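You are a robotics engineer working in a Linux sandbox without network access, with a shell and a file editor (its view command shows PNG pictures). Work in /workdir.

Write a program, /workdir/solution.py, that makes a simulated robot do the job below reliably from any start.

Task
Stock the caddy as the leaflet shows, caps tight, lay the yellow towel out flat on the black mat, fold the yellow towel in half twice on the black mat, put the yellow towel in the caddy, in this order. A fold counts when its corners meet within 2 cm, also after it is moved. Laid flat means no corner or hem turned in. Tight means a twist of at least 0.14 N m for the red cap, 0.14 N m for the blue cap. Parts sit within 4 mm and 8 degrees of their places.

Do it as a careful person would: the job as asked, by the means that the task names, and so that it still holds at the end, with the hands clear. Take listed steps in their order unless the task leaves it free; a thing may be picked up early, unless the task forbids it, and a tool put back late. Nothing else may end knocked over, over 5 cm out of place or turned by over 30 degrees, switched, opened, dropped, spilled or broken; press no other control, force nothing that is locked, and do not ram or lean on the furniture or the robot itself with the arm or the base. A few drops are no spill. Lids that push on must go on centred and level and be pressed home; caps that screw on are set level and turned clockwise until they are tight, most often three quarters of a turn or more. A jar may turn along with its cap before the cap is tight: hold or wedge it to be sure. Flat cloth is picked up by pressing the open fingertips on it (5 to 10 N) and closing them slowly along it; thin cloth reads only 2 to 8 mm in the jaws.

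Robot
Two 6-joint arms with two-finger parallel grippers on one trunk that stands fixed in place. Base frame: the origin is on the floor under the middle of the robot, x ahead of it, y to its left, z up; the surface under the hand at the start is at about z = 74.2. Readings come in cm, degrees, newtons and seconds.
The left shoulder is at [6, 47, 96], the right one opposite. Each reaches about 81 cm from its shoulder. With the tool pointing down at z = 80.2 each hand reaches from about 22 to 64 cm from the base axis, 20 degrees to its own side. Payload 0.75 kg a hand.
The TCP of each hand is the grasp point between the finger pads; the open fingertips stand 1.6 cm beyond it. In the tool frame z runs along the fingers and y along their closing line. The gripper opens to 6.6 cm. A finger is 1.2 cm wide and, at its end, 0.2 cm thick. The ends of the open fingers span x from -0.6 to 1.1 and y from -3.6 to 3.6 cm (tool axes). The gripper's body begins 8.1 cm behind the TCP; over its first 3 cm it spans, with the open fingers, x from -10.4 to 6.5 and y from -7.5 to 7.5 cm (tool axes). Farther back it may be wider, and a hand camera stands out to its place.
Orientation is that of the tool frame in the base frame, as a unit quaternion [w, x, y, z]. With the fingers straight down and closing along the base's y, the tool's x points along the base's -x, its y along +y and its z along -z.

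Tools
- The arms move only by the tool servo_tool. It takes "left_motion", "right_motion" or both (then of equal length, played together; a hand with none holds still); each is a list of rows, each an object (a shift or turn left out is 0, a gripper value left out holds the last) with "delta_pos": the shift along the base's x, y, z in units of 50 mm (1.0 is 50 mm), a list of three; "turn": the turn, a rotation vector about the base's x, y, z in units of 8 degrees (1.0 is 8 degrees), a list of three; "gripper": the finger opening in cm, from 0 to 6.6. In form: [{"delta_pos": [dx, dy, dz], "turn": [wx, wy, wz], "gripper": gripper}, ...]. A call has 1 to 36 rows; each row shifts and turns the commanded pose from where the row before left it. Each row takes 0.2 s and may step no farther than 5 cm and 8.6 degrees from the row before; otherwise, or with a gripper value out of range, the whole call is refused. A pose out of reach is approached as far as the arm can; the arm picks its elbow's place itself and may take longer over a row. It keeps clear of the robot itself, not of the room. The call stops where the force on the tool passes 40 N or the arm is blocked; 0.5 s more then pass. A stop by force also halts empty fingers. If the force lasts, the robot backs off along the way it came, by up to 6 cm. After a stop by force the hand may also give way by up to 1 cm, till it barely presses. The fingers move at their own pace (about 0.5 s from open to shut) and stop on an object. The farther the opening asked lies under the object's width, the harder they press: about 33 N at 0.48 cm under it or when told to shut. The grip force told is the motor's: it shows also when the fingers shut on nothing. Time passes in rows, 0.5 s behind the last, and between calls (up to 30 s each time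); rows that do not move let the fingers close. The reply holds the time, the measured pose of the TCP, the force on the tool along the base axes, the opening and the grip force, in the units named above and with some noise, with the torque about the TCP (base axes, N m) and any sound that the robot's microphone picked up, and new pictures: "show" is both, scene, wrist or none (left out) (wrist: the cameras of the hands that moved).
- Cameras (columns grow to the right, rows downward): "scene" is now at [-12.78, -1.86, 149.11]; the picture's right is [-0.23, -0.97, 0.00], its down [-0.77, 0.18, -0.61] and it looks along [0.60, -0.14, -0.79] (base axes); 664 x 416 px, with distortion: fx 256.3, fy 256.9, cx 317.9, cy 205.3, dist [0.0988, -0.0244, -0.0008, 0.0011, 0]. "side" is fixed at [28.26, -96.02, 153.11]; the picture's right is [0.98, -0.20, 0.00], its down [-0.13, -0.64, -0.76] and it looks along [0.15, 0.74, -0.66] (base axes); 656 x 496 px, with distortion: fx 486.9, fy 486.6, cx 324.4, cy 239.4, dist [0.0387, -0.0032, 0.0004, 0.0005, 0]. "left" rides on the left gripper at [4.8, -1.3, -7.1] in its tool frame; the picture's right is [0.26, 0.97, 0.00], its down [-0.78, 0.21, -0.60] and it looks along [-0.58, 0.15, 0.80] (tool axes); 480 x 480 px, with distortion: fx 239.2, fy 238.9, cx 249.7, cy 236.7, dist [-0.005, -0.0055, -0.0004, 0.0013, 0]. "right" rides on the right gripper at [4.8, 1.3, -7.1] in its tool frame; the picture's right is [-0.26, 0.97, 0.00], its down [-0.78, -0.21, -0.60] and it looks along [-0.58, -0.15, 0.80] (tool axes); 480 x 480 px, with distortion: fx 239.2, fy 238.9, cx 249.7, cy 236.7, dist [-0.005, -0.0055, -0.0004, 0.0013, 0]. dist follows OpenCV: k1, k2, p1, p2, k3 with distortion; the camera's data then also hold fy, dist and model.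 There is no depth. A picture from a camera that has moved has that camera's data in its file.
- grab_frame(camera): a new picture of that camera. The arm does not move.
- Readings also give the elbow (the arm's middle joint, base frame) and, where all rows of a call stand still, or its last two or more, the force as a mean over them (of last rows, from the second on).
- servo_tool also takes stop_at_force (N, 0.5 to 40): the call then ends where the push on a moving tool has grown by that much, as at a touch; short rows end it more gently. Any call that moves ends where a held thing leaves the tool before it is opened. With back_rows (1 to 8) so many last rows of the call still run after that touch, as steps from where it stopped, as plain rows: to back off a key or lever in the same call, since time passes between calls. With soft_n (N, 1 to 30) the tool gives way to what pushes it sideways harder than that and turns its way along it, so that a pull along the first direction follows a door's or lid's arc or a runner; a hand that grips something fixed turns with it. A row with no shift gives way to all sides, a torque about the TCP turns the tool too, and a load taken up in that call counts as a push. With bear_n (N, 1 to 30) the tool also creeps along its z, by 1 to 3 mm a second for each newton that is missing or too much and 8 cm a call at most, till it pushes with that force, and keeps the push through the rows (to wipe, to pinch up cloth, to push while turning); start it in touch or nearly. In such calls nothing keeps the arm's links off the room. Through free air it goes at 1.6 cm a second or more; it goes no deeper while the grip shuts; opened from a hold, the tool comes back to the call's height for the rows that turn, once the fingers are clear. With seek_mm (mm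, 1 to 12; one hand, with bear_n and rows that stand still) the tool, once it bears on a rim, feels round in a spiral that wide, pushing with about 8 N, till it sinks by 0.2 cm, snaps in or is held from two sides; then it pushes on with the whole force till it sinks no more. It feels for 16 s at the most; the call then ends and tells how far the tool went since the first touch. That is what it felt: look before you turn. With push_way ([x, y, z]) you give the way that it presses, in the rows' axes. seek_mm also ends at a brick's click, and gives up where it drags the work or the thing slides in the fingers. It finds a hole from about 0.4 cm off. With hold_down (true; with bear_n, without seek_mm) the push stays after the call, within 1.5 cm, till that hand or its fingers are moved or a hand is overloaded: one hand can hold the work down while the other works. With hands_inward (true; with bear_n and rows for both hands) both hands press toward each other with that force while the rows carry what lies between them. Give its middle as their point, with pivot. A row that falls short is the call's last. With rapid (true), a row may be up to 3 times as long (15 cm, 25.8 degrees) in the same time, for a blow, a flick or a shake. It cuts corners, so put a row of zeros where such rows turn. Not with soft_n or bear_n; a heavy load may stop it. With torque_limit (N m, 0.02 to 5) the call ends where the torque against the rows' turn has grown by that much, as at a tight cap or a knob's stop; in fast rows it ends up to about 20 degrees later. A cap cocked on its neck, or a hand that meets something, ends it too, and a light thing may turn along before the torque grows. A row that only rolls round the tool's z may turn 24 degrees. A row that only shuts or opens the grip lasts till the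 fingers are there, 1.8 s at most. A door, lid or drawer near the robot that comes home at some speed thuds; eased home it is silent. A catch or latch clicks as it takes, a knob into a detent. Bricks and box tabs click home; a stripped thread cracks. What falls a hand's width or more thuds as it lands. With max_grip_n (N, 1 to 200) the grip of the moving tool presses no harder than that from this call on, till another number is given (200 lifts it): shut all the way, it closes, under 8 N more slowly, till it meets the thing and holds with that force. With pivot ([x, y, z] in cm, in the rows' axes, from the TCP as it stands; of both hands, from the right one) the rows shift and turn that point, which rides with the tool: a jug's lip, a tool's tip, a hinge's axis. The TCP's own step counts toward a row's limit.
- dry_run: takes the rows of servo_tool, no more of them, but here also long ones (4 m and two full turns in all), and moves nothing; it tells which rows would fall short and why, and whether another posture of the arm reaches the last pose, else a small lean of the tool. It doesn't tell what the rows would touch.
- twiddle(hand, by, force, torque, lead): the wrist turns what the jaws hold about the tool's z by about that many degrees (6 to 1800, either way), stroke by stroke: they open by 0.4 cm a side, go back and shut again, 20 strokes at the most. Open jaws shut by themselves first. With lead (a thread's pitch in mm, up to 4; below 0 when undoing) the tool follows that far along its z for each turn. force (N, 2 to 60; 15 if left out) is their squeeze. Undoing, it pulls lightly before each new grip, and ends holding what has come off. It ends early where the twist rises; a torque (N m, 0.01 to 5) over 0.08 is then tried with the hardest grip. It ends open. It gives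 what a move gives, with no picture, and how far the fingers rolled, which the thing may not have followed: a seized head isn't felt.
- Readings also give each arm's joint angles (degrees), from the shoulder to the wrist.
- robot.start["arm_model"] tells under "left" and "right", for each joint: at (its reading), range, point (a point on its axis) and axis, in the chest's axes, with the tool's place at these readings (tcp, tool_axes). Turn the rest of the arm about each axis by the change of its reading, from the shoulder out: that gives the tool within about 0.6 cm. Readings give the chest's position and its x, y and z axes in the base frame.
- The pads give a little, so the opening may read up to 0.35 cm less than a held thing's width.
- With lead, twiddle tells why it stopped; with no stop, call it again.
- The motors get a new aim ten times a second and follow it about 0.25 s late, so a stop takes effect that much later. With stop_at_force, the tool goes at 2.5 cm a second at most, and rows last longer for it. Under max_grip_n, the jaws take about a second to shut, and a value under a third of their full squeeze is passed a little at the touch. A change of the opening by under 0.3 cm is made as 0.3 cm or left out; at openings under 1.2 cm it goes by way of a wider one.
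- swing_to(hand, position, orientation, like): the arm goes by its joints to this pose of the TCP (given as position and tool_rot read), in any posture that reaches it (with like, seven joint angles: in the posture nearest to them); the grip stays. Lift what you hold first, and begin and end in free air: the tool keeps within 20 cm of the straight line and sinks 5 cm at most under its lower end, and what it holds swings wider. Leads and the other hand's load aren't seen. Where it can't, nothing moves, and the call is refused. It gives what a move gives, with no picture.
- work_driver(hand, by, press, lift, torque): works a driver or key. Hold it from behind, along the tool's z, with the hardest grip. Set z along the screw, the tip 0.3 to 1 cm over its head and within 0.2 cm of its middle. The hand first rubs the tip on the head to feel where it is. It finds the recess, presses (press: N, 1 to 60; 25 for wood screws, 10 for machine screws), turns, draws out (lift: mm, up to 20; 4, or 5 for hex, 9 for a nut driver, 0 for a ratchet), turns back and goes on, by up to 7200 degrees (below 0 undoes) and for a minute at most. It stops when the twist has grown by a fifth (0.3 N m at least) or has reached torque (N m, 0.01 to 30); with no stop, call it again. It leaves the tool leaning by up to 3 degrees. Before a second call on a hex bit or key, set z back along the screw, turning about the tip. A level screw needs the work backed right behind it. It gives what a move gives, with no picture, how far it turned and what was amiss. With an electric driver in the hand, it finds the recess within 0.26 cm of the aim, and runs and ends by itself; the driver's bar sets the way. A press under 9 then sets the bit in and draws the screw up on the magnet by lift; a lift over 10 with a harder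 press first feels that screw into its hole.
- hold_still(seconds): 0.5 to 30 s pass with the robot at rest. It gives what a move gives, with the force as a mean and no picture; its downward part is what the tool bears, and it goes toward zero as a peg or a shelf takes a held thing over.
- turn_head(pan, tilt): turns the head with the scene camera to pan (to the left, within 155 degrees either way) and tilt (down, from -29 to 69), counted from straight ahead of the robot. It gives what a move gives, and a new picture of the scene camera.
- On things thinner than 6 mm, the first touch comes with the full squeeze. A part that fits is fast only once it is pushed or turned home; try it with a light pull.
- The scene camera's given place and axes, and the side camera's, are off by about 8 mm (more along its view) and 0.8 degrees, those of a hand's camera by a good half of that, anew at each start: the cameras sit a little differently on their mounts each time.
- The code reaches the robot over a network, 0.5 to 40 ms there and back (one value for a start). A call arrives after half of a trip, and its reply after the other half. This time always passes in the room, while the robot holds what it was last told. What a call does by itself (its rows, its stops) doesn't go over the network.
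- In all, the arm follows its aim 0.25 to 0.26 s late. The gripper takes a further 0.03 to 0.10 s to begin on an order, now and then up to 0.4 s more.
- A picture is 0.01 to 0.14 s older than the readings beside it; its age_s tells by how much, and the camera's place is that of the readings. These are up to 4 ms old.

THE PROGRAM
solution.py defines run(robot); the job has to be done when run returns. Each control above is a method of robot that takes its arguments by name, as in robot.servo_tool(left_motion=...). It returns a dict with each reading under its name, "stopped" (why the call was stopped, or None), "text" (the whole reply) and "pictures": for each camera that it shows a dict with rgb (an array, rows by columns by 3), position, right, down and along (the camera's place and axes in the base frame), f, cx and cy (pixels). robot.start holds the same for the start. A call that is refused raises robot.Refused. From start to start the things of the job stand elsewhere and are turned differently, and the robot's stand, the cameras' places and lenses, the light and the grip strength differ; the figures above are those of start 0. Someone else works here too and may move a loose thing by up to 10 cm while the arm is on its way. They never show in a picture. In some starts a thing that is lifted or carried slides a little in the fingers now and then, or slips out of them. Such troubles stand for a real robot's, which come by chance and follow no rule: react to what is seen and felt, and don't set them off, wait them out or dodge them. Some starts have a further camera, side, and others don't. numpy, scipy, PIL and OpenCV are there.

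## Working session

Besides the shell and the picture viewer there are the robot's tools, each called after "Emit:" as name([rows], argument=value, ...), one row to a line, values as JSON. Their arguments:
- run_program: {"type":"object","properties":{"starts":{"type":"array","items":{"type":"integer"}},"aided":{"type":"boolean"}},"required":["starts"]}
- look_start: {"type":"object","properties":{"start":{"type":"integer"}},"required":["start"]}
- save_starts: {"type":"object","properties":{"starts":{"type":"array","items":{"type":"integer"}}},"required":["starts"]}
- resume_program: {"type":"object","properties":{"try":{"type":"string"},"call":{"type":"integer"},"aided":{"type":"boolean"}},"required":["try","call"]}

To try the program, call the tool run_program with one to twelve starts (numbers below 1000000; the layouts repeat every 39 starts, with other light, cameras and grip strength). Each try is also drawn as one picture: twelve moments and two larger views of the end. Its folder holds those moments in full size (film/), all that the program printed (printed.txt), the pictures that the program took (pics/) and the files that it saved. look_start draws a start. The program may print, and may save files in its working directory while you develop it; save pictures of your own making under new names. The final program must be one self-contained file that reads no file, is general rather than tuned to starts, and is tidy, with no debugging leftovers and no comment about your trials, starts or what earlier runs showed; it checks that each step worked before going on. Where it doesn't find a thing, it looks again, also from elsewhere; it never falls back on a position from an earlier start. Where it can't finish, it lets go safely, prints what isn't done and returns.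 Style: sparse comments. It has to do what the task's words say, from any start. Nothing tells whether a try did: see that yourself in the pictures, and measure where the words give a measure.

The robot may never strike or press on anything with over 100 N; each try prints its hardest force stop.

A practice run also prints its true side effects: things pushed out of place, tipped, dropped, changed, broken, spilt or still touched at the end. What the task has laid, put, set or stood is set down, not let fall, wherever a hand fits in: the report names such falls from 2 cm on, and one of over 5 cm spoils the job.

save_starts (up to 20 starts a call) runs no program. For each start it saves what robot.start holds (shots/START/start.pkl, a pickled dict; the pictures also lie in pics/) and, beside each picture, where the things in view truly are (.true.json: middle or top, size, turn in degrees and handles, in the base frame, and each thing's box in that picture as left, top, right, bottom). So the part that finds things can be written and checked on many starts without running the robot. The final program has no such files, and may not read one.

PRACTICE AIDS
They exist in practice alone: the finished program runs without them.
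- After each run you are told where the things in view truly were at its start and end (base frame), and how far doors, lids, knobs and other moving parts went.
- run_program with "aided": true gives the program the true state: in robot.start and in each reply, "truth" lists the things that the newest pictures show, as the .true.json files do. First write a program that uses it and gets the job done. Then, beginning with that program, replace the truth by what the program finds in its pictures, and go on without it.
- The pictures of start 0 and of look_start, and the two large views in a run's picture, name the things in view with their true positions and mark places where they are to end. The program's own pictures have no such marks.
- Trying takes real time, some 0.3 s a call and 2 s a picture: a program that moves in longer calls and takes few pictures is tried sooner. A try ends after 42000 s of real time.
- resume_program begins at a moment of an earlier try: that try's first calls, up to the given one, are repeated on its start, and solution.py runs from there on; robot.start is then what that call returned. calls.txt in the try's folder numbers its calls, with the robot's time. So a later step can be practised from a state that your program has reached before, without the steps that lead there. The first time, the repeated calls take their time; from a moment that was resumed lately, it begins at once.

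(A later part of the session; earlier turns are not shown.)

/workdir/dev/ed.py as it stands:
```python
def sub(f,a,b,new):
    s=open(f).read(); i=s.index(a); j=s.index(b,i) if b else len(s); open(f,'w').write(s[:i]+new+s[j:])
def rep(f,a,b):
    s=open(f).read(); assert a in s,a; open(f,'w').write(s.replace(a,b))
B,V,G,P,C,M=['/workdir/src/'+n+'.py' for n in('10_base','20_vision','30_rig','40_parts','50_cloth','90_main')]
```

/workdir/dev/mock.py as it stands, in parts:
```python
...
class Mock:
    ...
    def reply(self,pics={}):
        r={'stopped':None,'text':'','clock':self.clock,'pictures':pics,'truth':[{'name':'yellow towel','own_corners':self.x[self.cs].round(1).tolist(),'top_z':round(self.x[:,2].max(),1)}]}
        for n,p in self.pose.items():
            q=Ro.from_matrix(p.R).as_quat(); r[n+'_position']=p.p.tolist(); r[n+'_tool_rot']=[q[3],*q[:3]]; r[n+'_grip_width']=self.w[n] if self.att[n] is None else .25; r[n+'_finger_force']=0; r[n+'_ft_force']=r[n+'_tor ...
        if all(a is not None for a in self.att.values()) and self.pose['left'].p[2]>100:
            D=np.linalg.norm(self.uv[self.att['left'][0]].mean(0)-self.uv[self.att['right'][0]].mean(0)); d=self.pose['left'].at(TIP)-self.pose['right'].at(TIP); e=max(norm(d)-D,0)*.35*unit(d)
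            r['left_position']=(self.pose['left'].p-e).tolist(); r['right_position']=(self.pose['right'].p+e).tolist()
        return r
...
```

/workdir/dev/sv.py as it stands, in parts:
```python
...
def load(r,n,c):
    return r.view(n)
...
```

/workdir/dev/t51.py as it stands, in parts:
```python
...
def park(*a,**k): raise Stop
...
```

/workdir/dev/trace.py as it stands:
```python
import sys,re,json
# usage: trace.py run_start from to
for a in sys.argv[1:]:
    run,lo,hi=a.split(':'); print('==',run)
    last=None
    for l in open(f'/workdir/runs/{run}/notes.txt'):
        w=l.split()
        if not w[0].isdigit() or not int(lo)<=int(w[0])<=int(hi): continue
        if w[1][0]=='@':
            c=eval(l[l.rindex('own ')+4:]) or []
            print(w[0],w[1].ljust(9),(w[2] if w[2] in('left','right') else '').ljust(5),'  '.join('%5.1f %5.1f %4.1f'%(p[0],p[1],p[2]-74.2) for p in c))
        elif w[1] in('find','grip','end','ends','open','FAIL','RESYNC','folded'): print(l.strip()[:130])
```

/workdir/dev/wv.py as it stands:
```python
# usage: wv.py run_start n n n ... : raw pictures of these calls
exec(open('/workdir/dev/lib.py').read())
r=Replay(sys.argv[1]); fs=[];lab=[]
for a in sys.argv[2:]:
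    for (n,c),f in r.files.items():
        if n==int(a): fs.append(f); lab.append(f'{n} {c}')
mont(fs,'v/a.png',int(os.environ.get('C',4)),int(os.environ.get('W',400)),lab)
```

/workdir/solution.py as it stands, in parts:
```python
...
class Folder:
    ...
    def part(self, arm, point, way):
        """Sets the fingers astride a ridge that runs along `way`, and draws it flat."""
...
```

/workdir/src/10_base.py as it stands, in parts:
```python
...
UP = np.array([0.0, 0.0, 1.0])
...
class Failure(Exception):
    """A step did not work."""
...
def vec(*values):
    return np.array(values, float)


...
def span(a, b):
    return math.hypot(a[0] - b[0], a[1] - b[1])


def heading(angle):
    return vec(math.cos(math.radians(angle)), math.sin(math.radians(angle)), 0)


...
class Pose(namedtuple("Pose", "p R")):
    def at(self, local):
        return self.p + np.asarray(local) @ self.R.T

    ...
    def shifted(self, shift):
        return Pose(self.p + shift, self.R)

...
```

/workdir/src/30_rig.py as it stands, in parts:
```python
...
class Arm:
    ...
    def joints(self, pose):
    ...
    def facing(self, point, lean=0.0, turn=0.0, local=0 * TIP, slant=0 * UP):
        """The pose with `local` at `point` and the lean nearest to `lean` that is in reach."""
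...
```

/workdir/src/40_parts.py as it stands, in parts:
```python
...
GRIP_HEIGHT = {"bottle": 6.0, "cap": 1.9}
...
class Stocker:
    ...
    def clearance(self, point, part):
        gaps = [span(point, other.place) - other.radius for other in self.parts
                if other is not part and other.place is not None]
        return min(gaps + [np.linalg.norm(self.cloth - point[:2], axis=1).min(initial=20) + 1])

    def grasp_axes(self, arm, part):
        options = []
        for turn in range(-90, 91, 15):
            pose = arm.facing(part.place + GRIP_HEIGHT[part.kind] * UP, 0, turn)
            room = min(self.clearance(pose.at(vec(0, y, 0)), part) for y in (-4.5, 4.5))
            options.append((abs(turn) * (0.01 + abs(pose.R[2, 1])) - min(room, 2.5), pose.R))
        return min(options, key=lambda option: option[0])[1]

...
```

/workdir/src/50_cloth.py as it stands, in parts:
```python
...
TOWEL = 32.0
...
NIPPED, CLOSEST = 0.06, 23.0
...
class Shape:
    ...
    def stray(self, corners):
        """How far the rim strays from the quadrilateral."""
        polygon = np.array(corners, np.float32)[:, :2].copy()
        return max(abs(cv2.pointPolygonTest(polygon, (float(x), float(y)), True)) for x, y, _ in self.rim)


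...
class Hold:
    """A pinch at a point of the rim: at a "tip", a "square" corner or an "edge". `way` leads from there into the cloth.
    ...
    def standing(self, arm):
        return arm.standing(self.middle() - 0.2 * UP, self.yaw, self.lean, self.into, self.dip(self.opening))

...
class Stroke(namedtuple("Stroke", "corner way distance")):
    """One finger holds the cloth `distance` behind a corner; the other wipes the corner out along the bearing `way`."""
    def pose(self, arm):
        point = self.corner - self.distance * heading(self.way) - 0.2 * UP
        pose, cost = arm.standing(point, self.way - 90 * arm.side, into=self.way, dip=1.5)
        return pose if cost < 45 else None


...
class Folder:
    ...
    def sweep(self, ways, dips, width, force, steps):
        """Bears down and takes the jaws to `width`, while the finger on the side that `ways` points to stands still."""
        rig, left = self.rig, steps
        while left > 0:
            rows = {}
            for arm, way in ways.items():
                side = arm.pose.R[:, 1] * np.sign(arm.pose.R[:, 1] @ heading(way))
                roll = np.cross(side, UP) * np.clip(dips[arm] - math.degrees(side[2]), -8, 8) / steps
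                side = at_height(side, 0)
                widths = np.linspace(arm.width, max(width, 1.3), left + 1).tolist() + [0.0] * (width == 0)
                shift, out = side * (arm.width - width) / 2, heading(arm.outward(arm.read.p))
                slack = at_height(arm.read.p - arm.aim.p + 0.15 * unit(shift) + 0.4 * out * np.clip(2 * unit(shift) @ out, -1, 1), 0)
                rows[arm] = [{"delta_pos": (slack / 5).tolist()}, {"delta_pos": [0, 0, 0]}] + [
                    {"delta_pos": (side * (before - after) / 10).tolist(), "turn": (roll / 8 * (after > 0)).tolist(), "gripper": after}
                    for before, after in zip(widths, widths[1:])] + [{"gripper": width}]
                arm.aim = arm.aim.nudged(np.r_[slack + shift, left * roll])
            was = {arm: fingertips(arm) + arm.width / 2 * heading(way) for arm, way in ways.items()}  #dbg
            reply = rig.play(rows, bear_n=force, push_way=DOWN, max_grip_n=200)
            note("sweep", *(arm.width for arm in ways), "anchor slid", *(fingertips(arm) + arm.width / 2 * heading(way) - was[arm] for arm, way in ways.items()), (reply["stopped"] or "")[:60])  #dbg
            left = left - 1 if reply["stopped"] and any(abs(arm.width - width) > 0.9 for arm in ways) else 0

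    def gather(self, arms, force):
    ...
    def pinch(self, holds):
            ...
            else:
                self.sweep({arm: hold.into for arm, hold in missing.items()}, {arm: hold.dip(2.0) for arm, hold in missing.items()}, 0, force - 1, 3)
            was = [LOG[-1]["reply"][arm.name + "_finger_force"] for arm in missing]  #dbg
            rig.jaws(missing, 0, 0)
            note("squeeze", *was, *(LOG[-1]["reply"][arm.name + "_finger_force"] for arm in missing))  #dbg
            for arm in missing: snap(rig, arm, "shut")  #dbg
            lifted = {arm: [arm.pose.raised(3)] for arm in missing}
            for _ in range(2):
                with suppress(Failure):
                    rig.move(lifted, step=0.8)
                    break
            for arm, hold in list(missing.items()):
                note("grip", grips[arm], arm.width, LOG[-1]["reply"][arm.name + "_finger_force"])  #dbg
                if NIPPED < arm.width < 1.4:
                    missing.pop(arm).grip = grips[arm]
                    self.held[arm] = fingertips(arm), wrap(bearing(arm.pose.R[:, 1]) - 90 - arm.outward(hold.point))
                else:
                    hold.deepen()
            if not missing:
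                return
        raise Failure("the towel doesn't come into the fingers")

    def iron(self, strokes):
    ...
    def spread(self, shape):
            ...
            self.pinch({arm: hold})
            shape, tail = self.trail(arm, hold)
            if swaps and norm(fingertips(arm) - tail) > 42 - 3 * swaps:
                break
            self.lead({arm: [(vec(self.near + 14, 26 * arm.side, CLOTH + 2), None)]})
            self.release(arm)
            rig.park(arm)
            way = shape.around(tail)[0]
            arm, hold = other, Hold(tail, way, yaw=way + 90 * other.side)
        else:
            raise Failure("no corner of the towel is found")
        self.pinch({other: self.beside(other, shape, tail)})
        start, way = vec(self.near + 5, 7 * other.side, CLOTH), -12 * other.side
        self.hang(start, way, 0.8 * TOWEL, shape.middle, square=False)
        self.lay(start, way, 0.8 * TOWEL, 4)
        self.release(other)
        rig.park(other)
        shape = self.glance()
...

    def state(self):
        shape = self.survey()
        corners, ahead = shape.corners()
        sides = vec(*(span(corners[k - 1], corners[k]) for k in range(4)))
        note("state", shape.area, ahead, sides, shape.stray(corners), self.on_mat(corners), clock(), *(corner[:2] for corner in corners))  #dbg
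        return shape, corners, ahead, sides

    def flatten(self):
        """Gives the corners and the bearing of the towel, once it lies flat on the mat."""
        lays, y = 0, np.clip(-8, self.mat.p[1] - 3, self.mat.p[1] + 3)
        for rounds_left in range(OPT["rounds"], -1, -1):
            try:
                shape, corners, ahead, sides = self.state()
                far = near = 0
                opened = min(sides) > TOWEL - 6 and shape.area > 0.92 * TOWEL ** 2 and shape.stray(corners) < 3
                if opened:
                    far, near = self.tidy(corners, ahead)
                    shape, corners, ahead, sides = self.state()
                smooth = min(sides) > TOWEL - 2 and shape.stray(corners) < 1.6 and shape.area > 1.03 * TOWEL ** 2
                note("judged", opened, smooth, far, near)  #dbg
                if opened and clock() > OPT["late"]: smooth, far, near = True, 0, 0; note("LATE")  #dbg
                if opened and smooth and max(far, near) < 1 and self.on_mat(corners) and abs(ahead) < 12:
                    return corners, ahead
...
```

```bash
cd /workdir && python3 dev/stages.py 042 | cut -c1-250; echo; grep -n -B3 -A3 "FAIL" runs/042_start3/notes.txt | cut -c1-170 | head -30; echo; awk '$1>=535 && $1<=556' runs/042_start28/notes.txt | cut -c1-190; echo; awk '$1>=515 && $1<=530' runs/042_start31/notes.txt | cut -c1-200
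```

```text
0: flat@582 0.97 | f1 near [-0.5  0.4] far [-0.7 -0.1] | f2@716 2.2 [-0.1  0. ][1.9 0.2][-0.1 -0.6] z76.3 | peel 0.0 [5.4 5.5 7.1 7. ] | end 2.0
1: flat@414 1.0 | f1 near [-0.4  0.2] far [-0.8  0.7] | f2@550 11.2 [-2.5 -1.6][-0.1 -1.3][-10.8   1.9] z76.4 | peel 0.0 [5.2 5.6 4.9 3.6] | end 26.3
2: flat@397 0.95 | f1 near [0.2 0.2] far [-0.7 -1. ] | f2@532 1.6 [-0.4 -1.1][ 0.4 -1.2][-1.1 -0.8] z76.2 | peel 0.0 [5.3 6.1 6.  7.4] | end 2.8
3:
5: flat@430 0.97 | f1 near [-0.3  1.3] far [-0.7  1.1] | f2@566 5.1 [-4.8 -1.8][-3.4  2.2][-2.8 -0.2] z75.3 | peel 0.0 [6.2 4.6 6.  6.5] | end 33.1
10: flat@419 0.98 | f1 near [ 0.3 -0.3] far [-0.1  0.3] | f2@554 4.2 [-2.  -2.3][ 2.1 -1.2][-0.5 -1. ] z75.6 | peel 0.1 [0.6 0.5 5.1 5.9] | end 18.5
11: flat@423 0.99 | f1 near [0.7 0.5] far [0.4 0.5] | f2@559 6.5 [-2.6 -3.2][2.3 1. ][-0.8  0.7] z75.8
16:
20: flat@401 0.99 | f1 near [ 0.7 -0.7] far [0.1 0.6] | f2@536 2.0 [-1.2 -1.1][ 0.8 -1.5][-1.1 -1.1] z75.5 | peel 0.0 [5.5 5.7 4.9 7.9] | end 4.7
28:
29: flat@429 0.97 | f1 near [ 0.3 -0.4] far [-0.8  1.6] | f2@564 12.4 [-2.5 -0.9][-0.3 -1.6][-12.    2.5] z75.7 | peel 0.0 [5.6 5.2 7.6 1.8] | end 22.2
31: flat@634 0.99 | f1 near [-0.2  0.8] far [-1.3  2.1] | f2@769 3.6 [-1.8  1.8][ 1.2 -0.2][-0.8 -0.5] z76.3 | peel 0.0 [5.4 5.1 7.2 7.3] | end 4.7

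42-93 hand right blue bottle 4.68 [0.02 -0.10 6.27] [-0.45 0.49] 0.40 0.73 err [-0.96 -0.57 -0.21]
43-93 home [0.02 -0.20 -3.50] [-2.9, 1.0, 14.4]
44-96 seated [0.06 -0.12 -3.49] 0.78 true [-0.07 -0.11 -3.25] 0.0
45:97 FAIL the left hand can't reach that far
46-99 survey red cap [-0.30 0.30 0.00] 0.96
47-99 survey blue cap [0.10 0.00 0.00] 0.93
48:100 FAIL the left hand can't reach that far
49-102 survey red cap [-0.30 0.30 0.00] 0.96
50-102 survey blue cap [0.10 0.00 0.00] 0.93
51:103 FAIL the left hand can't reach that far
52-105 survey red cap [-0.30 0.30 0.00] 0.96
53-105 survey blue cap [0.10 0.00 0.00] 0.93
54:106 FAIL the left hand can't reach that far
55-108 survey red cap [-0.30 0.30 0.00] 0.96
56-108 survey blue cap [0.10 0.00 0.00] 0.93

535 @swept right open 0.97 top 75.3 own [[31.4,0.7,74.9],[63.3,1.0,75.1],[63.0,-31.2,74.8],[31.4,-29.8,74.3]]
537 @ironed right open 0.97 top 75.3 own [[31.4,0.7,74.9],[63.3,0.9,75.1],[62.8,-31.3,74.9],[31.2,-29.9,74.3]]
539 inspect right [31.24 -30.25 74.40] 0.93 140.81 open 0.97 top 75.3 own [[31.4,0.7,74.9],[63.3,0.9,75.1],[62.8,-31.3,74.9],[31.2,-29.9,74.3]]
541 @survey 1077.12 open 0.97 top 75.3 own [[31.4,0.7,74.9],[63.3,0.9,75.1],[62.8,-31.3,74.9],[31.2,-29.9,74.3]]
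541 state 1077.12 0.00 [30.76 31.76 32.00 31.50] 1.15 True 699.50 [32.00 -29.75] [63.75 -30.50] [64.25 1.50] [32.75 1.00]
541 judged True True 0.48 0.93
543 find square [32.05 1.20 74.40] [-0.70 0.20 0.00] -3.09 94.01 [2.20 -1.20 0.00]
544 find square [31.20 -30.65 74.40] [-0.80 -0.90 0.00] -0.35 86.90 [2.20 1.20 0.00]
549 pressed [-0.19 0.11 -0.46] [0.04 0.17 -0.17] [32.90 -0.11 74.66] [31.81 -29.62 74.37]
550 sweep 0.26 0.10 anchor slid [-0.32 -0.50 0.03] [0.09 0.03 0.10] 
551 @shut left open 0.95 top 75.8 own [[33.8,0.3,75.3],[63.1,0.9,75.1],[62.7,-31.3,74.8],[32.7,-29.7,74.3]]
552 @shut right open 0.95 top 75.8 own [[33.8,0.3,75.3],[63.1,0.9,75.1],[62.7,-31.3,74.8],[32.7,-29.7,74.3]]
553 grip [2.40 -1.31 0.00] 0.26 10.40
553 grip [2.16 1.03 0.00] 0.10 33.20
554 led [34.57 -23.63 106.97] [63.92 -24.46 107.83] 0.23 0.05
554 FAIL the towel is not in the fingers

515 @anchored right open 0.98 top 75.9 own [[63.7,-15.3,75.9],[33.7,-12.6,75.2],[36.0,18.4,74.1],[65.0,14.9,75.8]]
516 RESYNC left stopped in row 6 (left hand): the force on the tool passed its limit at 40 N (the readings are from after the stop); the commanded pose is now the measured one
516 RESYNC right stopped in row 6 (left hand): the force on the tool passed its limit at 40 N (the readings are from after the stop); the commanded pose is now the measured one
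516 sweep 3.78 3.78 anchor slid [0.47 -0.80 2.87] [-0.50 0.84 0.07] stopped in row 6 (left hand): the force on the tool passed i
517 RESYNC left stopped in row 3 (left hand): the force on the tool passed its limit at 40 N (the readings are from after the stop); the commanded pose is now the measured one
517 RESYNC right stopped in row 3 (left hand): the force on the tool passed its limit at 40 N (the readings are from after the stop); the commanded pose is now the measured one
517 sweep 4.28 4.28 anchor slid [0.74 -0.57 2.98] [0.03 0.35 0.22] stopped in row 3 (left hand): the force on the tool passed i
518 RESYNC left stopped in row 3 (left hand): the force on the tool passed its limit at 40 N (the readings are from after the stop); the commanded pose is now the measured one
518 RESYNC right stopped in row 3 (left hand): the force on the tool passed its limit at 40 N (the readings are from after the stop); the commanded pose is now the measured one
518 sweep 4.77 4.77 anchor slid [0.83 -0.52 3.93] [-0.08 0.13 -0.18] stopped in row 3 (left hand): the force on the tool passed i
519 RESYNC left stopped in row 3 (left hand): the force on the tool passed its limit at 40 N (the readings are from after the stop); the commanded pose is now the measured one
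519 RESYNC right stopped in row 3 (left hand): the force on the tool passed its limit at 40 N (the readings are from after the stop); the commanded pose is now the measured one
519 sweep 5.27 5.18 anchor slid [0.56 -0.34 4.28] [-0.07 0.22 0.17] stopped in row 3 (left hand): the force on the tool passed i
520 RESYNC left stopped in row 2 (left hand): the force on the tool passed its limit at 40 N (the readings are from after the stop); the commanded pose is now the measured one
520 RESYNC right stopped in row 2 (left hand): the force on the tool passed its limit at 40 N (the readings are from after the stop); the commanded pose is now the measured one
520 sweep 3.78 5.18 anchor slid [0.51 0.61 1.69] [0.04 0.00 -0.19] stopped in row 2 (left hand): the force on the tool passed i
521 RESYNC left stopped in row 3 (left hand): the force on the tool passed its limit at 40 N (the readings are from after the stop); the commanded pose is now the measured one
521 RESYNC right stopped in row 3 (left hand): the force on the tool passed its limit at 40 N (the readings are from after the stop); the commanded pose is now the measured one
521 sweep 3.78 5.89 anchor slid [-0.37 0.32 0.63] [-0.07 0.30 0.24] stopped in row 3 (left hand): the force on the tool passed i
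522 RESYNC left stopped in row 3 (left hand): the force on the tool passed its limit at 40 N (the readings are from after the stop); the commanded pose is now the measured one
522 RESYNC right stopped in row 3 (left hand): the force on the tool passed its limit at 40 N (the readings are from after the stop); the commanded pose is now the measured one
522 sweep 3.78 6.57 anchor slid [-0.64 0.26 0.01] [-0.18 0.30 -0.02] stopped in row 3 (left hand): the force on the tool passed i
523 @swept left open 0.98 top 75.9 own [[64.7,-16.3,75.0],[33.7,-12.6,75.2],[36.0,18.4,74.1],[66.6,15.2,75.9]]
524 @swept right open 0.98 top 75.9 own [[64.7,-16.3,75.0],[33.7,-12.6,75.2],[36.0,18.4,74.1],[66.6,15.2,75.9]]
525 RESYNC left stopped in row 4 (left hand): the force on the tool passed its limit at 40 N (the readings are from after the stop); the commanded pose is now the measured one
525 RESYNC right stopped in row 4 (left hand): the force on the tool passed its limit at 40 N (the readings are from after the stop); the commanded pose is now the measured one
525 FAIL stopped in row 4 (left hand): the force on the tool passed its limit at 40 N (the readings are from after the stop); the commanded pose is now the measured one
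528 @survey 1075.44 open 0.98 top 75.9 own [[64.7,-16.3,75.0],[33.7,-12.6,75.2],[36.0,18.4,74.1],[66.6,15.2,75.9]]
528 state 1075.44 -4.76 [30.57 31.26 31.62 31.89] 1.70 False 688.00 [33.25 -11.75] [64.25 -15.75] [67.00 15.75] [35.25 18.75]
530 inspect left [67.26 16.14 74.40] 0.81 101.94 open 0.98 top 75.9 own [[64.7,-16.3,75.0],[33.7,-12.6,75.2],[36.0,18.4,74.1],[66.6,15.2,75.9]]
```

```bash
cd /workdir && python3 - <<'E'
import pickle,numpy as np
L=pickle.load(open('runs/042_start31/log.pkl','rb'))
for n in range(505,527):
    r=L[n]['reply']
    if 'left_position' in r: print(n,r['left_position'],r['left_ft_force'],r['left_joint angles'],r['left_elbow'],r['left_grip_width'],np.round(r['left_tool_rot'],2))
print([ (t['name'],t.get('centre'),t.get('size')) for t in L[0]['reply']['truth']])
E
python3 dev/wv.py 042_start31 514 523 528; python3 dev/trace.py 042_start28:255:545 | cut -c1-170 | head -60
```

```text
506 [61.63, 15.69, 88.88] [-17.3, 7.9, -1.2] [27.4, 52.7, 0.0, 40.7, 6.7, 68.0, 23.4] [30.38, 34.37, 109.5] 6.57 [ 0.12  0.02  0.98 -0.12]
509 [63.99, 15.06, 82.62] [3.5, -0.8, 2.5] [22.0, 58.6, 0.0, 45.7, 29.3, 53.9, -62.2] [32.61, 36.3, 106.61] 0.0 [ 0.25  0.56  0.78 -0.15]
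510 [64.08, 15.21, 80.63] [3.0, -0.2, 3.0] [22.2, 60.0, 0.0, 46.7, 29.0, 51.2, -62.5] [32.81, 36.1, 105.88] 0.0 [ 0.25  0.55  0.78 -0.14]
511 [64.16, 15.05, 78.81] [-8.5, 3.0, 3.2] [22.3, 62.0, 0.0, 46.2, 29.3, 49.6, -63.1] [33.1, 35.92, 104.8] 0.0 [ 0.25  0.55  0.78 -0.14]
512 [64.4, 14.95, 78.15] [0.0, 0.2, 1.8] [22.4, 62.9, 0.0, 45.7, 29.4, 48.6, -63.3] [33.21, 35.82, 104.31] 0.0 [ 0.26  0.55  0.78 -0.14]
513 [64.41, 14.98, 77.47] [-8.3, 4.0, 5.4] [22.4, 63.6, 0.0, 45.7, 29.6, 47.8, -63.6] [33.3, 35.69, 104.01] 0.0 [ 0.26  0.55  0.78 -0.14]
516 [66.47, 14.77, 80.44] [7.4, -2.5, 0.5] [21.8, 65.7, 0.0, 36.4, 28.0, 52.5, -61.5] [33.68, 35.91, 102.89] 3.78 [ 0.28  0.55  0.78 -0.14]
517 [67.3, 14.32, 83.48] [8.2, -3.0, 0.6] [21.8, 64.7, 0.0, 33.2, 27.7, 54.0, -60.6] [33.5, 35.99, 103.38] 4.28 [ 0.3   0.55  0.77 -0.13]
518 [68.16, 13.94, 87.46] [7.1, -1.4, 2.1] [21.8, 63.4, 0.0, 29.3, 27.4, 55.8, -59.7] [33.4, 36.0, 104.1] 4.77 [ 0.32  0.55  0.76 -0.13]
519 [68.74, 13.73, 91.78] [-10.5, 4.4, 2.1] [21.8, 61.5, 0.0, 26.1, 27.0, 57.2, -59.0] [33.1, 36.18, 105.1] 5.27 [ 0.35  0.55  0.75 -0.12]
520 [68.47, 13.98, 93.46] [20.9, -8.0, -0.1] [21.8, 60.5, 0.0, 24.7, 25.8, 59.8, -57.0] [32.99, 36.21, 105.61] 3.78 [ 0.34  0.55  0.75 -0.12]
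521 [68.09, 14.22, 94.08] [-0.7, 0.1, -0.5] [21.7, 60.1, 0.0, 23.9, 25.1, 62.0, -55.6] [32.89, 36.3, 105.81] 3.78 [ 0.34  0.55  0.75 -0.12]
522 [67.48, 14.38, 94.08] [-8.1, 3.5, -2.5] [21.7, 59.9, 0.0, 23.5, 24.7, 64.5, -54.6] [32.91, 36.31, 105.91] 3.78 [ 0.32  0.55  0.76 -0.13]
525 [66.06, 14.87, 94.05] [-14.5, 5.5, -5.4] [21.7, 58.7, 0.0, 24.4, 24.2, 68.9, -53.1] [32.67, 36.39, 106.5] 3.78 [ 0.28  0.56  0.77 -0.14]
526 [66.3, 14.66, 94.05] [21.8, -8.9, -0.3] [21.7, 58.4, 0.0, 25.5, 24.8, 67.2, -54.0] [32.61, 36.41, 106.7] 2.98 [ 0.29  0.56  0.77 -0.14]
[('red sample bottle', [41.9, 7.6, 78.3], [4.8, 4.8, 8.6]), ('blue sample bottle', [33.3, 12.8, 78.3], [4.8, 4.8, 8.6]), ('red cap', [41.4, 20.6, 74.8], [4.2, 4.2, 1.6]), ('blue cap', [32.6, 5.2, 74.8], [4.2, 4.2, 1.6]), ('yellow towel', [56.1, 18.4, 76.0], None), ('black mat', None, [44.0, 42.0]), ('caddy', None, [21.6, 21.6])]
== 042_start28
258 @survey          53.5  20.9 -0.1   51.6  10.9  0.7   56.7  11.2  1.5   66.1  32.7 -0.1
260 find tip [51.70 11.90 74.40] [0.20 -1.10 0.00] 24.68 87.00 [2.04 0.83 0.00]
267 @shut     left   53.4  20.8 -0.1   52.7   9.3 -0.1   57.0  10.9  1.6   66.1  32.6 -0.1
268 grip [2.27 0.59 0.00] 0.00 25.70
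270 find tip [51.10 11.90 74.40] [-0.60 0.00 0.00] 21.13 85.13 [2.50 1.01 0.00]
277 @shut     left   53.4  20.5 -0.1   52.2  11.2  2.3   57.4  10.8  1.6   66.0  32.6 -0.1
278 grip [2.67 0.88 0.00] 0.23 32.60
281 @hang            49.6 -17.5 20.6   41.5 -12.3 45.2   47.9 -18.5 22.6   40.0 -10.9  6.8
283 @glance          37.9   6.0  1.0   43.1  31.8 12.9   50.7  13.3 -0.1   44.5  -4.7  0.2
287 @down     left   38.2   5.7  0.9   43.1  26.7  2.9   50.7  13.3 -0.1   44.5  -4.8  0.2
288 open [0.04 0.02 0.00]
290 @freed    left   38.1   5.8  0.9   40.4  25.8  3.7   50.7  13.2 -0.1   44.5  -4.8  0.2
293 find tip [44.90 -4.10 74.40] [-0.60 -0.10 0.00] -10.39 104.11 [0.52 2.75 0.00]
300 @shut     right  38.1   5.4  1.0   40.3  25.7  3.7   50.7  13.1 -0.1   45.7  -2.0  0.8
301 grip [0.48 2.88 0.00] 0.26 6.80
304 @hang            47.0   1.5 18.9   38.0  20.8  5.3   42.6  19.5 16.5   43.1  12.8 46.1
306 @glance          49.3  -8.6  1.3   44.0   4.2  1.1   38.2 -11.2  0.1   42.2 -31.7 11.2
310 @down     right  49.8  -9.3  2.6   44.0   4.0  1.3   38.2 -11.2  0.1   42.5 -26.5  1.2
311 open [0.17 0.04 0.06]
313 @freed    right  49.8  -9.3  2.6   44.1   4.0  1.2   38.2 -11.2  0.1   43.3 -27.7  3.1
316 find tip [44.70 4.60 74.40] [0.20 -0.40 0.00] -8.87 101.96 [-1.13 -2.56 0.00]
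323 @shut     left   49.8  -9.3  2.7   44.1   1.5  1.1   38.2 -11.2  0.1   43.6 -27.4  3.3
324 grip [-1.08 -2.67 0.00] 0.23 5.40
327 @hang            41.3 -15.2 13.9   42.2 -14.4 45.3   43.2 -20.8 24.0   41.3 -11.7  7.8
329 @glance          38.9   8.6  0.9   43.3  30.3 11.0   47.2  12.2  3.6   46.8   2.3  0.5
333 @down     left   38.8   8.5  0.3   43.6  25.2  1.3   48.5  12.8  3.7   46.8   2.2  0.7
334 open [0.14 -0.04 0.10]
336 @freed    left   38.9   8.6  0.2   43.7  25.6  1.1   48.4  12.7  3.8   46.8   2.2  0.6
339 find tip [43.40 0.75 74.40] [0.90 0.00 0.00] 8.03 135.17 [-0.17 2.79 0.00]
346 @shut     right  39.4   8.7 -0.1   43.6  25.7  1.1   48.7  13.1  3.8   47.0   1.1  1.5
347 grip [-0.10 2.86 0.00] 0.26 3.70
350 @hang            45.7   9.8 21.9   45.7  19.9  8.3   42.0  13.8 18.5   47.3  11.1 45.7
352 @glance          42.3 -20.3  0.1   36.5   0.9  0.8   42.5 -12.8  0.1   46.0 -32.9  9.0
354 find edge [42.29 -3.11 74.40] [-0.21 -0.36 0.00] 3.63 171.28 [-0.66 -1.12 0.00]
361 @shut     left   42.3 -20.3  0.1   36.8   0.8  0.2   42.5 -12.8  0.1   45.9 -33.0  9.0
362 grip [-0.65 -1.23 0.00] 0.23 21.70
372 @hang            29.5  -2.3  7.1   40.3  25.1 16.2   37.4  16.0 16.4   33.2 -11.7 27.5
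376 @down     left   37.6  -2.8  0.5   55.5  23.8 -0.1   57.4  12.5 -0.1   59.4 -17.4  1.1
377 open [0.32 0.33 0.40]
379 @freed    left   37.6  -2.8  0.5   55.0  23.7 -0.1   57.6  12.4 -0.1   59.3 -17.5  1.0
381 @glance          37.6  -2.8  0.5   55.0  23.7 -0.1   57.6  12.3 -0.1   59.2 -17.5  0.9
383 find tip [37.95 -2.60 74.40] [-0.30 -1.10 0.00] 11.34 96.26 [2.79 0.24 0.00]
390 @shut     left   39.9  -3.6  1.3   55.1  23.7 -0.1   57.6  12.3 -0.1   59.1 -17.6  0.8
391 grip [2.84 0.25 0.00] 0.21 5.70
398 @hang            31.8  11.3 35.8   29.4  11.9  4.4   30.1 -15.7  4.6   29.2 -16.8 34.7
401 @down     left   65.4  11.2  1.7   35.7  12.0  1.3   36.4 -16.9  0.2   62.9 -14.6  1.7
402 @down     right  65.4  11.2  1.7   35.7  12.0  1.3   36.4 -16.9  0.2   62.9 -14.6  1.7
403 open [0.16 -0.07 0.00] [0.40 -0.33 -0.01]
405 @freed    left   67.7  12.4  0.7   35.7  12.0  1.3   36.4 -16.9  0.2   65.3 -18.0  2.1
406 @freed    right  67.7  12.4  0.7   35.7  12.0  1.3   36.4 -16.9  0.2   65.3 -18.0  2.1
408 @survey          67.7  12.4  0.7   35.7  12.0  1.3   36.4 -16.9  0.2   65.3 -18.0  2.0
416 @survey          67.7  12.4  0.7   35.7  12.0  1.3   36.4 -16.9  0.2   65.3 -18.0  2.0
418 find tip [35.30 12.35 74.40] [-1.20 0.10 0.00] 3.83 101.59 [1.75 -1.64 0.00]
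419 find tip [36.70 -16.35 74.40] [-0.30 -0.10 0.00] 3.97 92.70 [1.64 1.75 0.00]
426 @shut     left   67.6  12.4  0.7   37.6  10.0  0.6   37.9 -15.3  0.0   65.4 -18.0  2.0
427 @shut     right  67.6  12.4  0.7   37.6  10.0  0.6   37.9 -15.3  0.0   65.4 -18.0  2.0
428 grip [1.83 -1.68 0.00] 0.18 33.40
428 grip [1.64 1.70 0.00] 0.00 0.00
430 find tip [37.10 -15.75 74.40] [0.40 0.60 0.00] 0.54 103.74 [2.05 2.19 0.00]
```

View /workdir/v/a.png

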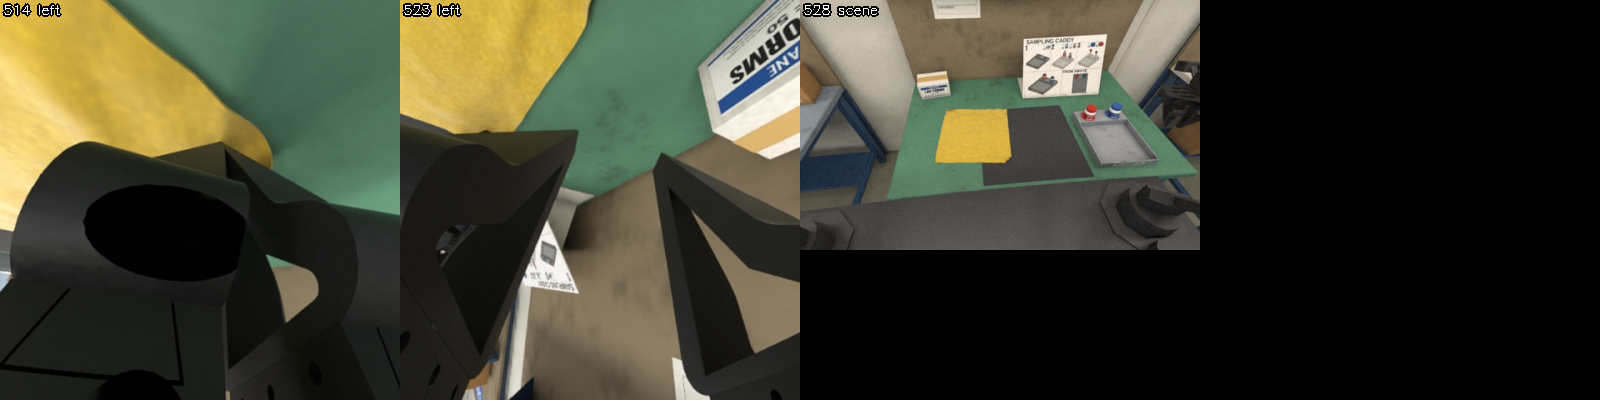

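```bash
cd /workdir && grep -E " (state|judged|FAIL|kite|second|LATE|inspect)" runs/042_start16/notes.txt | cut -c1-125 | sed 's/open .*//' ; python3 dev/top.py 042_start16:survey
```

```text
249 state 251.88 -10.49 [25.50 3.26 19.84 11.93] 4.10 False 336.70 [55.75 11.00] [59.00 11.25] [65.50 30.00] [55.50 36.50]
249 judged False False 0 0
264 kite 40.90 [47.00 -8.00 74.40] 112.06 93.54
287 kite 42.06 [53.50 8.25 74.40] -102.75 116.93
319 second [41.75 5.50 74.40] -14.67 114.01 27.89
346 state 928.75 0.00 [27.79 30.58 29.00 31.77] 1.81 False 461.20 [38.25 -12.75] [68.75 -15.00] [68.50 14.00] [36.75 15.00]
346 judged False False 0 0
377 state 975.56 1.12 [29.00 33.33 27.07 31.50] 1.19 False 496.50 [36.75 -15.00] [70.00 -12.75] [68.00 14.25] [36.50 14.00]
379 inspect left [68.80 14.77 74.40] 1.18 138.43 
380 inspect right [69.41 -13.44 74.40] 0.72 102.31 
382 inspect left [36.29 14.49 74.40] 0.42 109.09 
383 inspect right [36.66 -15.41 74.40] 0.31 99.19 
385 state 976.19 1.12 [28.75 33.33 27.07 31.50] 1.19 False 506.90 [36.75 -15.00] [70.00 -12.75] [68.00 14.25] [36.50 13.75]
385 judged True False 1.18 0.42
414 state 963.81 1.22 [27.09 32.00 29.09 32.05] 1.64 False 540.20 [37.50 -14.50] [69.50 -14.75] [67.25 14.25] [35.25 12.50]
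416 inspect left [67.83 14.65 74.40] 0.77 133.29 
417 inspect right [68.51 -14.63 74.40] 0.35 95.71 
419 inspect left [35.03 13.78 74.40] 1.25 138.43 
420 inspect right [35.72 -14.62 74.40] 0.78 119.54 
432 inspect left [34.82 13.87 74.40] 1.11 134.58 
434 state 969.94 1.02 [26.84 32.25 29.09 32.30] 1.42 False 563.20 [37.25 -14.25] [69.50 -14.75] [67.25 14.25] [35.00 12.50]
434 judged True False 0.77 1.11
462 state 975.50 -2.79 [29.32 32.50 26.26 31.37] 1.39 False 595.50 [34.50 -14.00] [67.00 -13.75] [67.75 12.50] [36.50 15.25]
464 inspect left [68.32 13.43 74.40] 1.15 136.41 
465 inspect right [67.33 -14.50 74.40] 0.84 116.06 
480 inspect left [68.19 13.24 74.40] 1.15 136.59 
481 inspect right [67.17 -14.45 74.40] 0.56 106.34 
483 inspect left [35.77 15.40 74.40] 0.46 106.16 
484 inspect right [34.34 -14.61 74.40] 0.41 106.34 
486 state 969.44 -1.64 [29.32 32.50 26.25 30.87] 1.39 False 618.40 [34.50 -14.00] [67.00 -13.75] [67.25 12.50] [36.50 15.25]
486 judged True False 1.15 0.46
516 state 984.50 0.00 [28.50 31.50 28.00 32.00] 1.25 True 653.30 [32.00 -29.00] [63.50 -29.00] [63.75 -1.00] [31.75 -0.50]
518 inspect left [64.15 -0.50 74.40] 1.14 146.31 
519 inspect right [63.90 -28.90 74.40] 0.36 103.77 
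521 inspect left [31.05 -0.40 74.40] 0.14 98.27 
522 inspect right [31.20 -30.00 74.40] 0.64 115.87 
524 state 984.50 0.00 [28.50 31.50 27.50 32.27] 1.25 True 664.90 [32.00 -29.00] [63.50 -29.00] [64.00 -1.50] [31.75 -0.50]
524 judged True False 1.14 0.64
554 state 957.06 0.00 [27.00 31.80 28.25 31.50] 1.41 False 699.20 [36.75 -12.25] [68.50 -14.00] [68.50 14.25] [37.00 14.75]
556 inspect left [68.55 15.40 74.40] 0.57 106.71 
557 inspect right [68.40 -13.90 74.40] 0.00 98.46 
559 inspect left [36.10 15.45 74.40] 1.14 130.91 
560 inspect right [35.85 -13.25 74.40] 0.71 108.54 
572 inspect left [35.70 15.85 74.40] 0.94 138.98 
574 state 972.25 -0.57 [27.50 32.53 28.52 31.00] 1.53 False 723.00 [36.50 -11.75] [69.00 -13.25] [68.00 15.25] [37.00 15.75]
574 judged True False 0.57 0.94
603 state 986.81 0.00 [28.25 33.01 26.25 32.27] 1.77 False 757.10 [36.00 -14.25] [69.00 -13.50] [68.50 12.75] [36.25 14.00]
605 inspect left [68.50 14.25 74.40] 1.20 147.23 
606 inspect right [69.00 -14.50 74.40] 0.92 110.01 
618 inspect left [68.50 14.15 74.40] 0.61 110.92 
620 inspect left [35.95 14.45 74.40] 0.46 106.34 
621 inspect right [36.10 -15.35 74.40] 0.28 104.32 
623 state 986.81 0.00 [28.25 33.01 26.75 32.26] 1.78 False 780.00 [36.00 -14.25] [69.00 -13.50] [68.50 13.25] [36.25 14.00]
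623 judged True False 0.92 0.46
623 LATE
654 state 974.69 1.65 [28.04 32.00 29.30 31.79] 1.80 False 815.60 [37.25 -16.00] [69.25 -15.75] [67.50 13.50] [35.75 12.00]
656 inspect left [67.54 13.57 74.40] 0.05 93.69 
657 inspect right [68.42 -15.99 74.40] 0.45 93.51 
659 inspect left [34.99 12.74 74.40] 1.30 138.24 
660 inspect right [35.79 -15.86 74.40] 0.65 118.81 
672 inspect left [33.72 13.70 74.40] 0.89 126.33 
674 state 984.62 3.07 [27.82 32.77 28.93 31.56] 1.71 False 840.90 [36.25 -14.50] [69.00 -13.50] [65.75 15.25] [34.25 13.25]
674 judged True False 0.45 0.89
674 LATE
689 kite 37.68 [49.50 4.50 74.40] -126.86 108.75
712 kite 41.40 [50.75 -8.00 74.40] 116.57 90.62
744 second [40.25 -3.75 74.40] 1.52 154.35 27.36
771 state 954.31 -2.89 [29.52 32.26 28.32 28.79] 3.31 False 973.70 [36.50 -14.75] [68.75 -15.50] [70.75 12.75] [42.00 14.25]
771 judged False False 0 0
771 FAIL the towel doesn't come to lie flat
```

View /workdir/v/a.png

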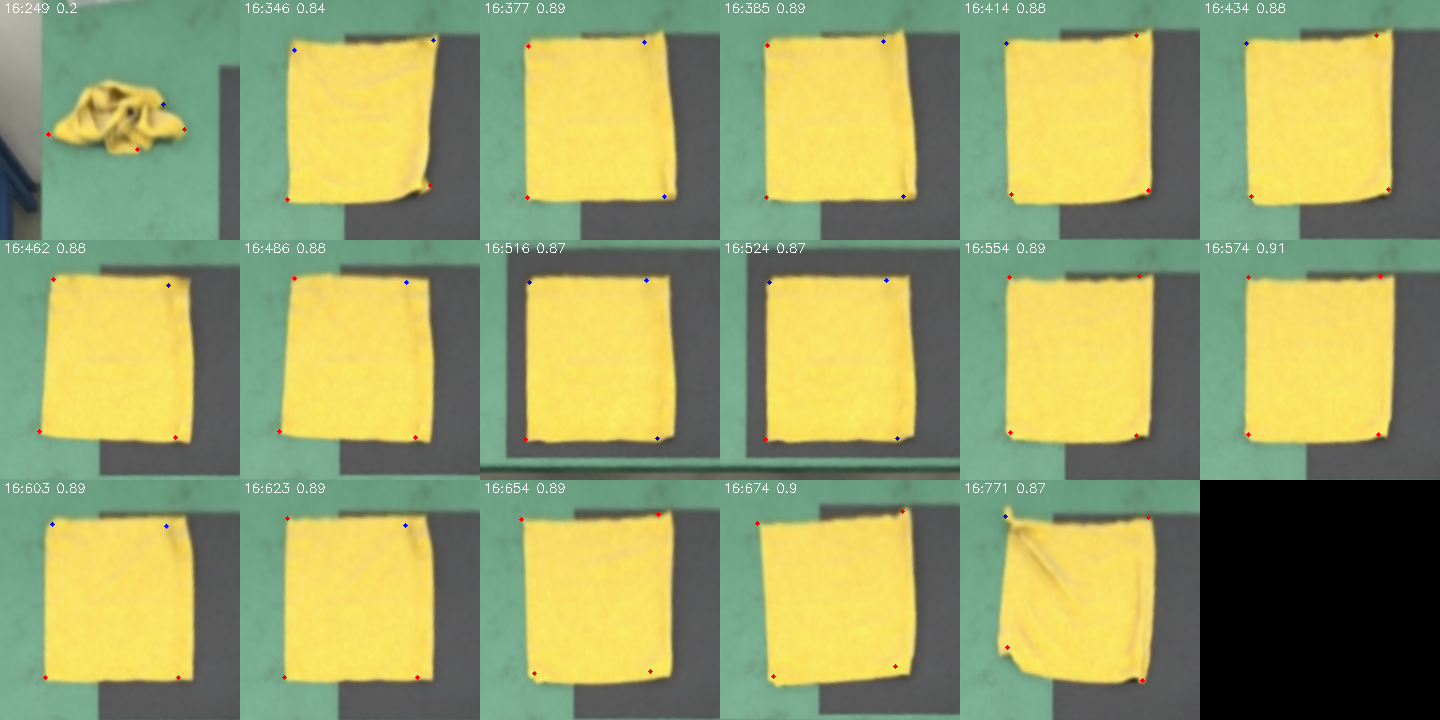

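```bash
cd /workdir && grep -H "RESYNC.*force" runs/04[12]_start*/notes.txt runs/038*/notes.txt | cut -c1-75 | awk -F: '{print $1}' | uniq -c; grep -h "RESYNC" runs/04[12]_start*/notes.txt | cut -d' ' -f4- | sed 's/[0-9.]\+/N/g' | cut -c1-110 | sort | uniq -c | sort -rn | head; grep -h "FAIL" runs/04[12]_start*/notes.txt | cut -d' ' -f3- | cut -c1-70 | sort | uniq -c | sort -rn
python3 - <<'E'
exec(open('/workdir/dev/ed.py').read())
rep(P,'''            pose = arm.facing(part.place + GRIP_HEIGHT[part.kind] * UP, 0, turn)
            room = min(self.clearance(pose.at(vec(0, y, 0)), part) for y in (-4.5, 4.5))
            options.append((abs(turn) * (0.01 + abs(pose.R[2, 1])) - min(room, 2.5), pose.R))
''','''            with suppress(Failure):
                pose = arm.facing(part.place + GRIP_HEIGHT[part.kind] * UP, 0, turn)
                room = min(self.clearance(pose.at(vec(0, y, 0)), part) for y in (-4.5, 4.5))
                options.append((abs(turn) * (0.01 + abs(pose.R[2, 1])) - min(room, 2.5), pose.R))
        if not options:
            raise Failure(f"the {part.name} is out of reach")
''')
rep(C,'''        return pose if cost < 45 else None
''','''        return pose if cost < 45 and arm.joints(pose.shifted(4 * heading(self.way)))[2] > 40 else None
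''')
rep(C,'''            left = left - 1 if reply["stopped"] and any(abs(arm.width - width) > 0.9 for arm in ways) else 0
''','''            cut_short = reply["stopped"] and "limit" not in reply["stopped"]
            left = left - 1 if cut_short and any(abs(arm.width - width) > 0.9 for arm in ways) else 0
''')
rep(C,'if NIPPED < arm.width < 1.4:\n                    missing','if 2 * NIPPED < arm.width < 1.4:\n                    missing')
rep(C,'''            arm, hold = other, Hold(tail, way, yaw=way + 90 * other.side)
''','''            hold = Hold(tail, way, yaw=way + 90 * other.side)
            arm = other if hold.standing(other)[1] < 70 else arm
''')
rep(C,'''    def state(self):
''','''    def unhem(self, corners, ahead, sides):
        """Wipes outward at both ends of the side hems, of which one lies turned in."""
        for corner, length, inward, outward in zip(corners, sides[[0, 2, 2, 0]], (0, 180, 180, 0), (-90, -90, 90, 90)):
            stroke = Stroke(corner + 2.2 * heading(ahead + inward), ahead + outward, min(TOWEL + 1.5 - length, 6.5))
            able = [arm for arm in self.rig.arms if stroke.pose(arm)]
            if able and length < TOWEL - 2:
                arm = min(able, key=lambda one: span(corner, one.shoulder))
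                self.iron({arm: stroke})
                self.rig.park(arm)

    def state(self):
''')
rep(C,'''                far = near = 0
''','''                if CLOSEST + 2 < max(sides[::2]) < TOWEL - 2 < min(sides[1::2]) and shape.stray(corners) < 2.5:
                    self.unhem(corners, ahead, sides)
                    shape, corners, ahead, sides = self.state()
                far = near = 0
''')
E
grep -h -A0 "held thing\|left the" runs/042_start10/notes.txt | head -2 | cut -c1-200
```

```text
      1 runs/042_start0/notes.txt
      1 runs/042_start29/notes.txt
     19 runs/042_start31/notes.txt
      1 runs/038_start22/notes.txt
      1 runs/038_start30/notes.txt
     18 stopped in row N (left hand): the force on the tool passed its limit at N N (the readings are from after the s
     11 ['right hand out of reach, approached as far as the arm can: row N (row N: joint N at its end (N is at the sho
      8 stopped in row N (right hand): the held thing left the tool; the commanded pose is now the measured one
      6 stopped in row N (left hand): the held thing left the tool; the commanded pose is now the measured one
      4 ['left hand out of reach, approached as far as the arm can: row N (row N: the arm is stretched; short by N cm 
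      3 stopped in row N (right hand): the force on the tool passed its limit at N N (the readings are from after the 
      2 ['right hand out of reach, approached as far as the arm can: row N (row N: the arm is stretched; short by N cm
      2 ['left hand out of reach, approached as far as the arm can: row N (row N: joint N at its end (N is at the shou
      2 ["left hand out of reach, approached as far as the arm can: row N (row N: the arm would meet the robot's body;
      4 the towel is not where it was
      4 the towel doesn't lie in the caddy
      4 the left hand can't reach that far
      3 the left hand can't reach the towel
      2 the towel is not in the fingers
      2 the fold is not even
      1 the towel doesn't open
      1 the towel doesn't come to lie flat
      1 the towel doesn't come into the fingers
      1 the red cap is not where it was
      1 the red bottle is not where it was
      1 stopped in row 4 (left hand): the force on the tool passed its limit a
      1 stopped in row 24 (right hand): the held thing left the tool; the comm
      1 stopped in row 1 (left hand): the held thing left the tool; the comman
330 RESYNC left stopped in row 5 (left hand): the held thing left the tool; the commanded pose is now the measured one
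```

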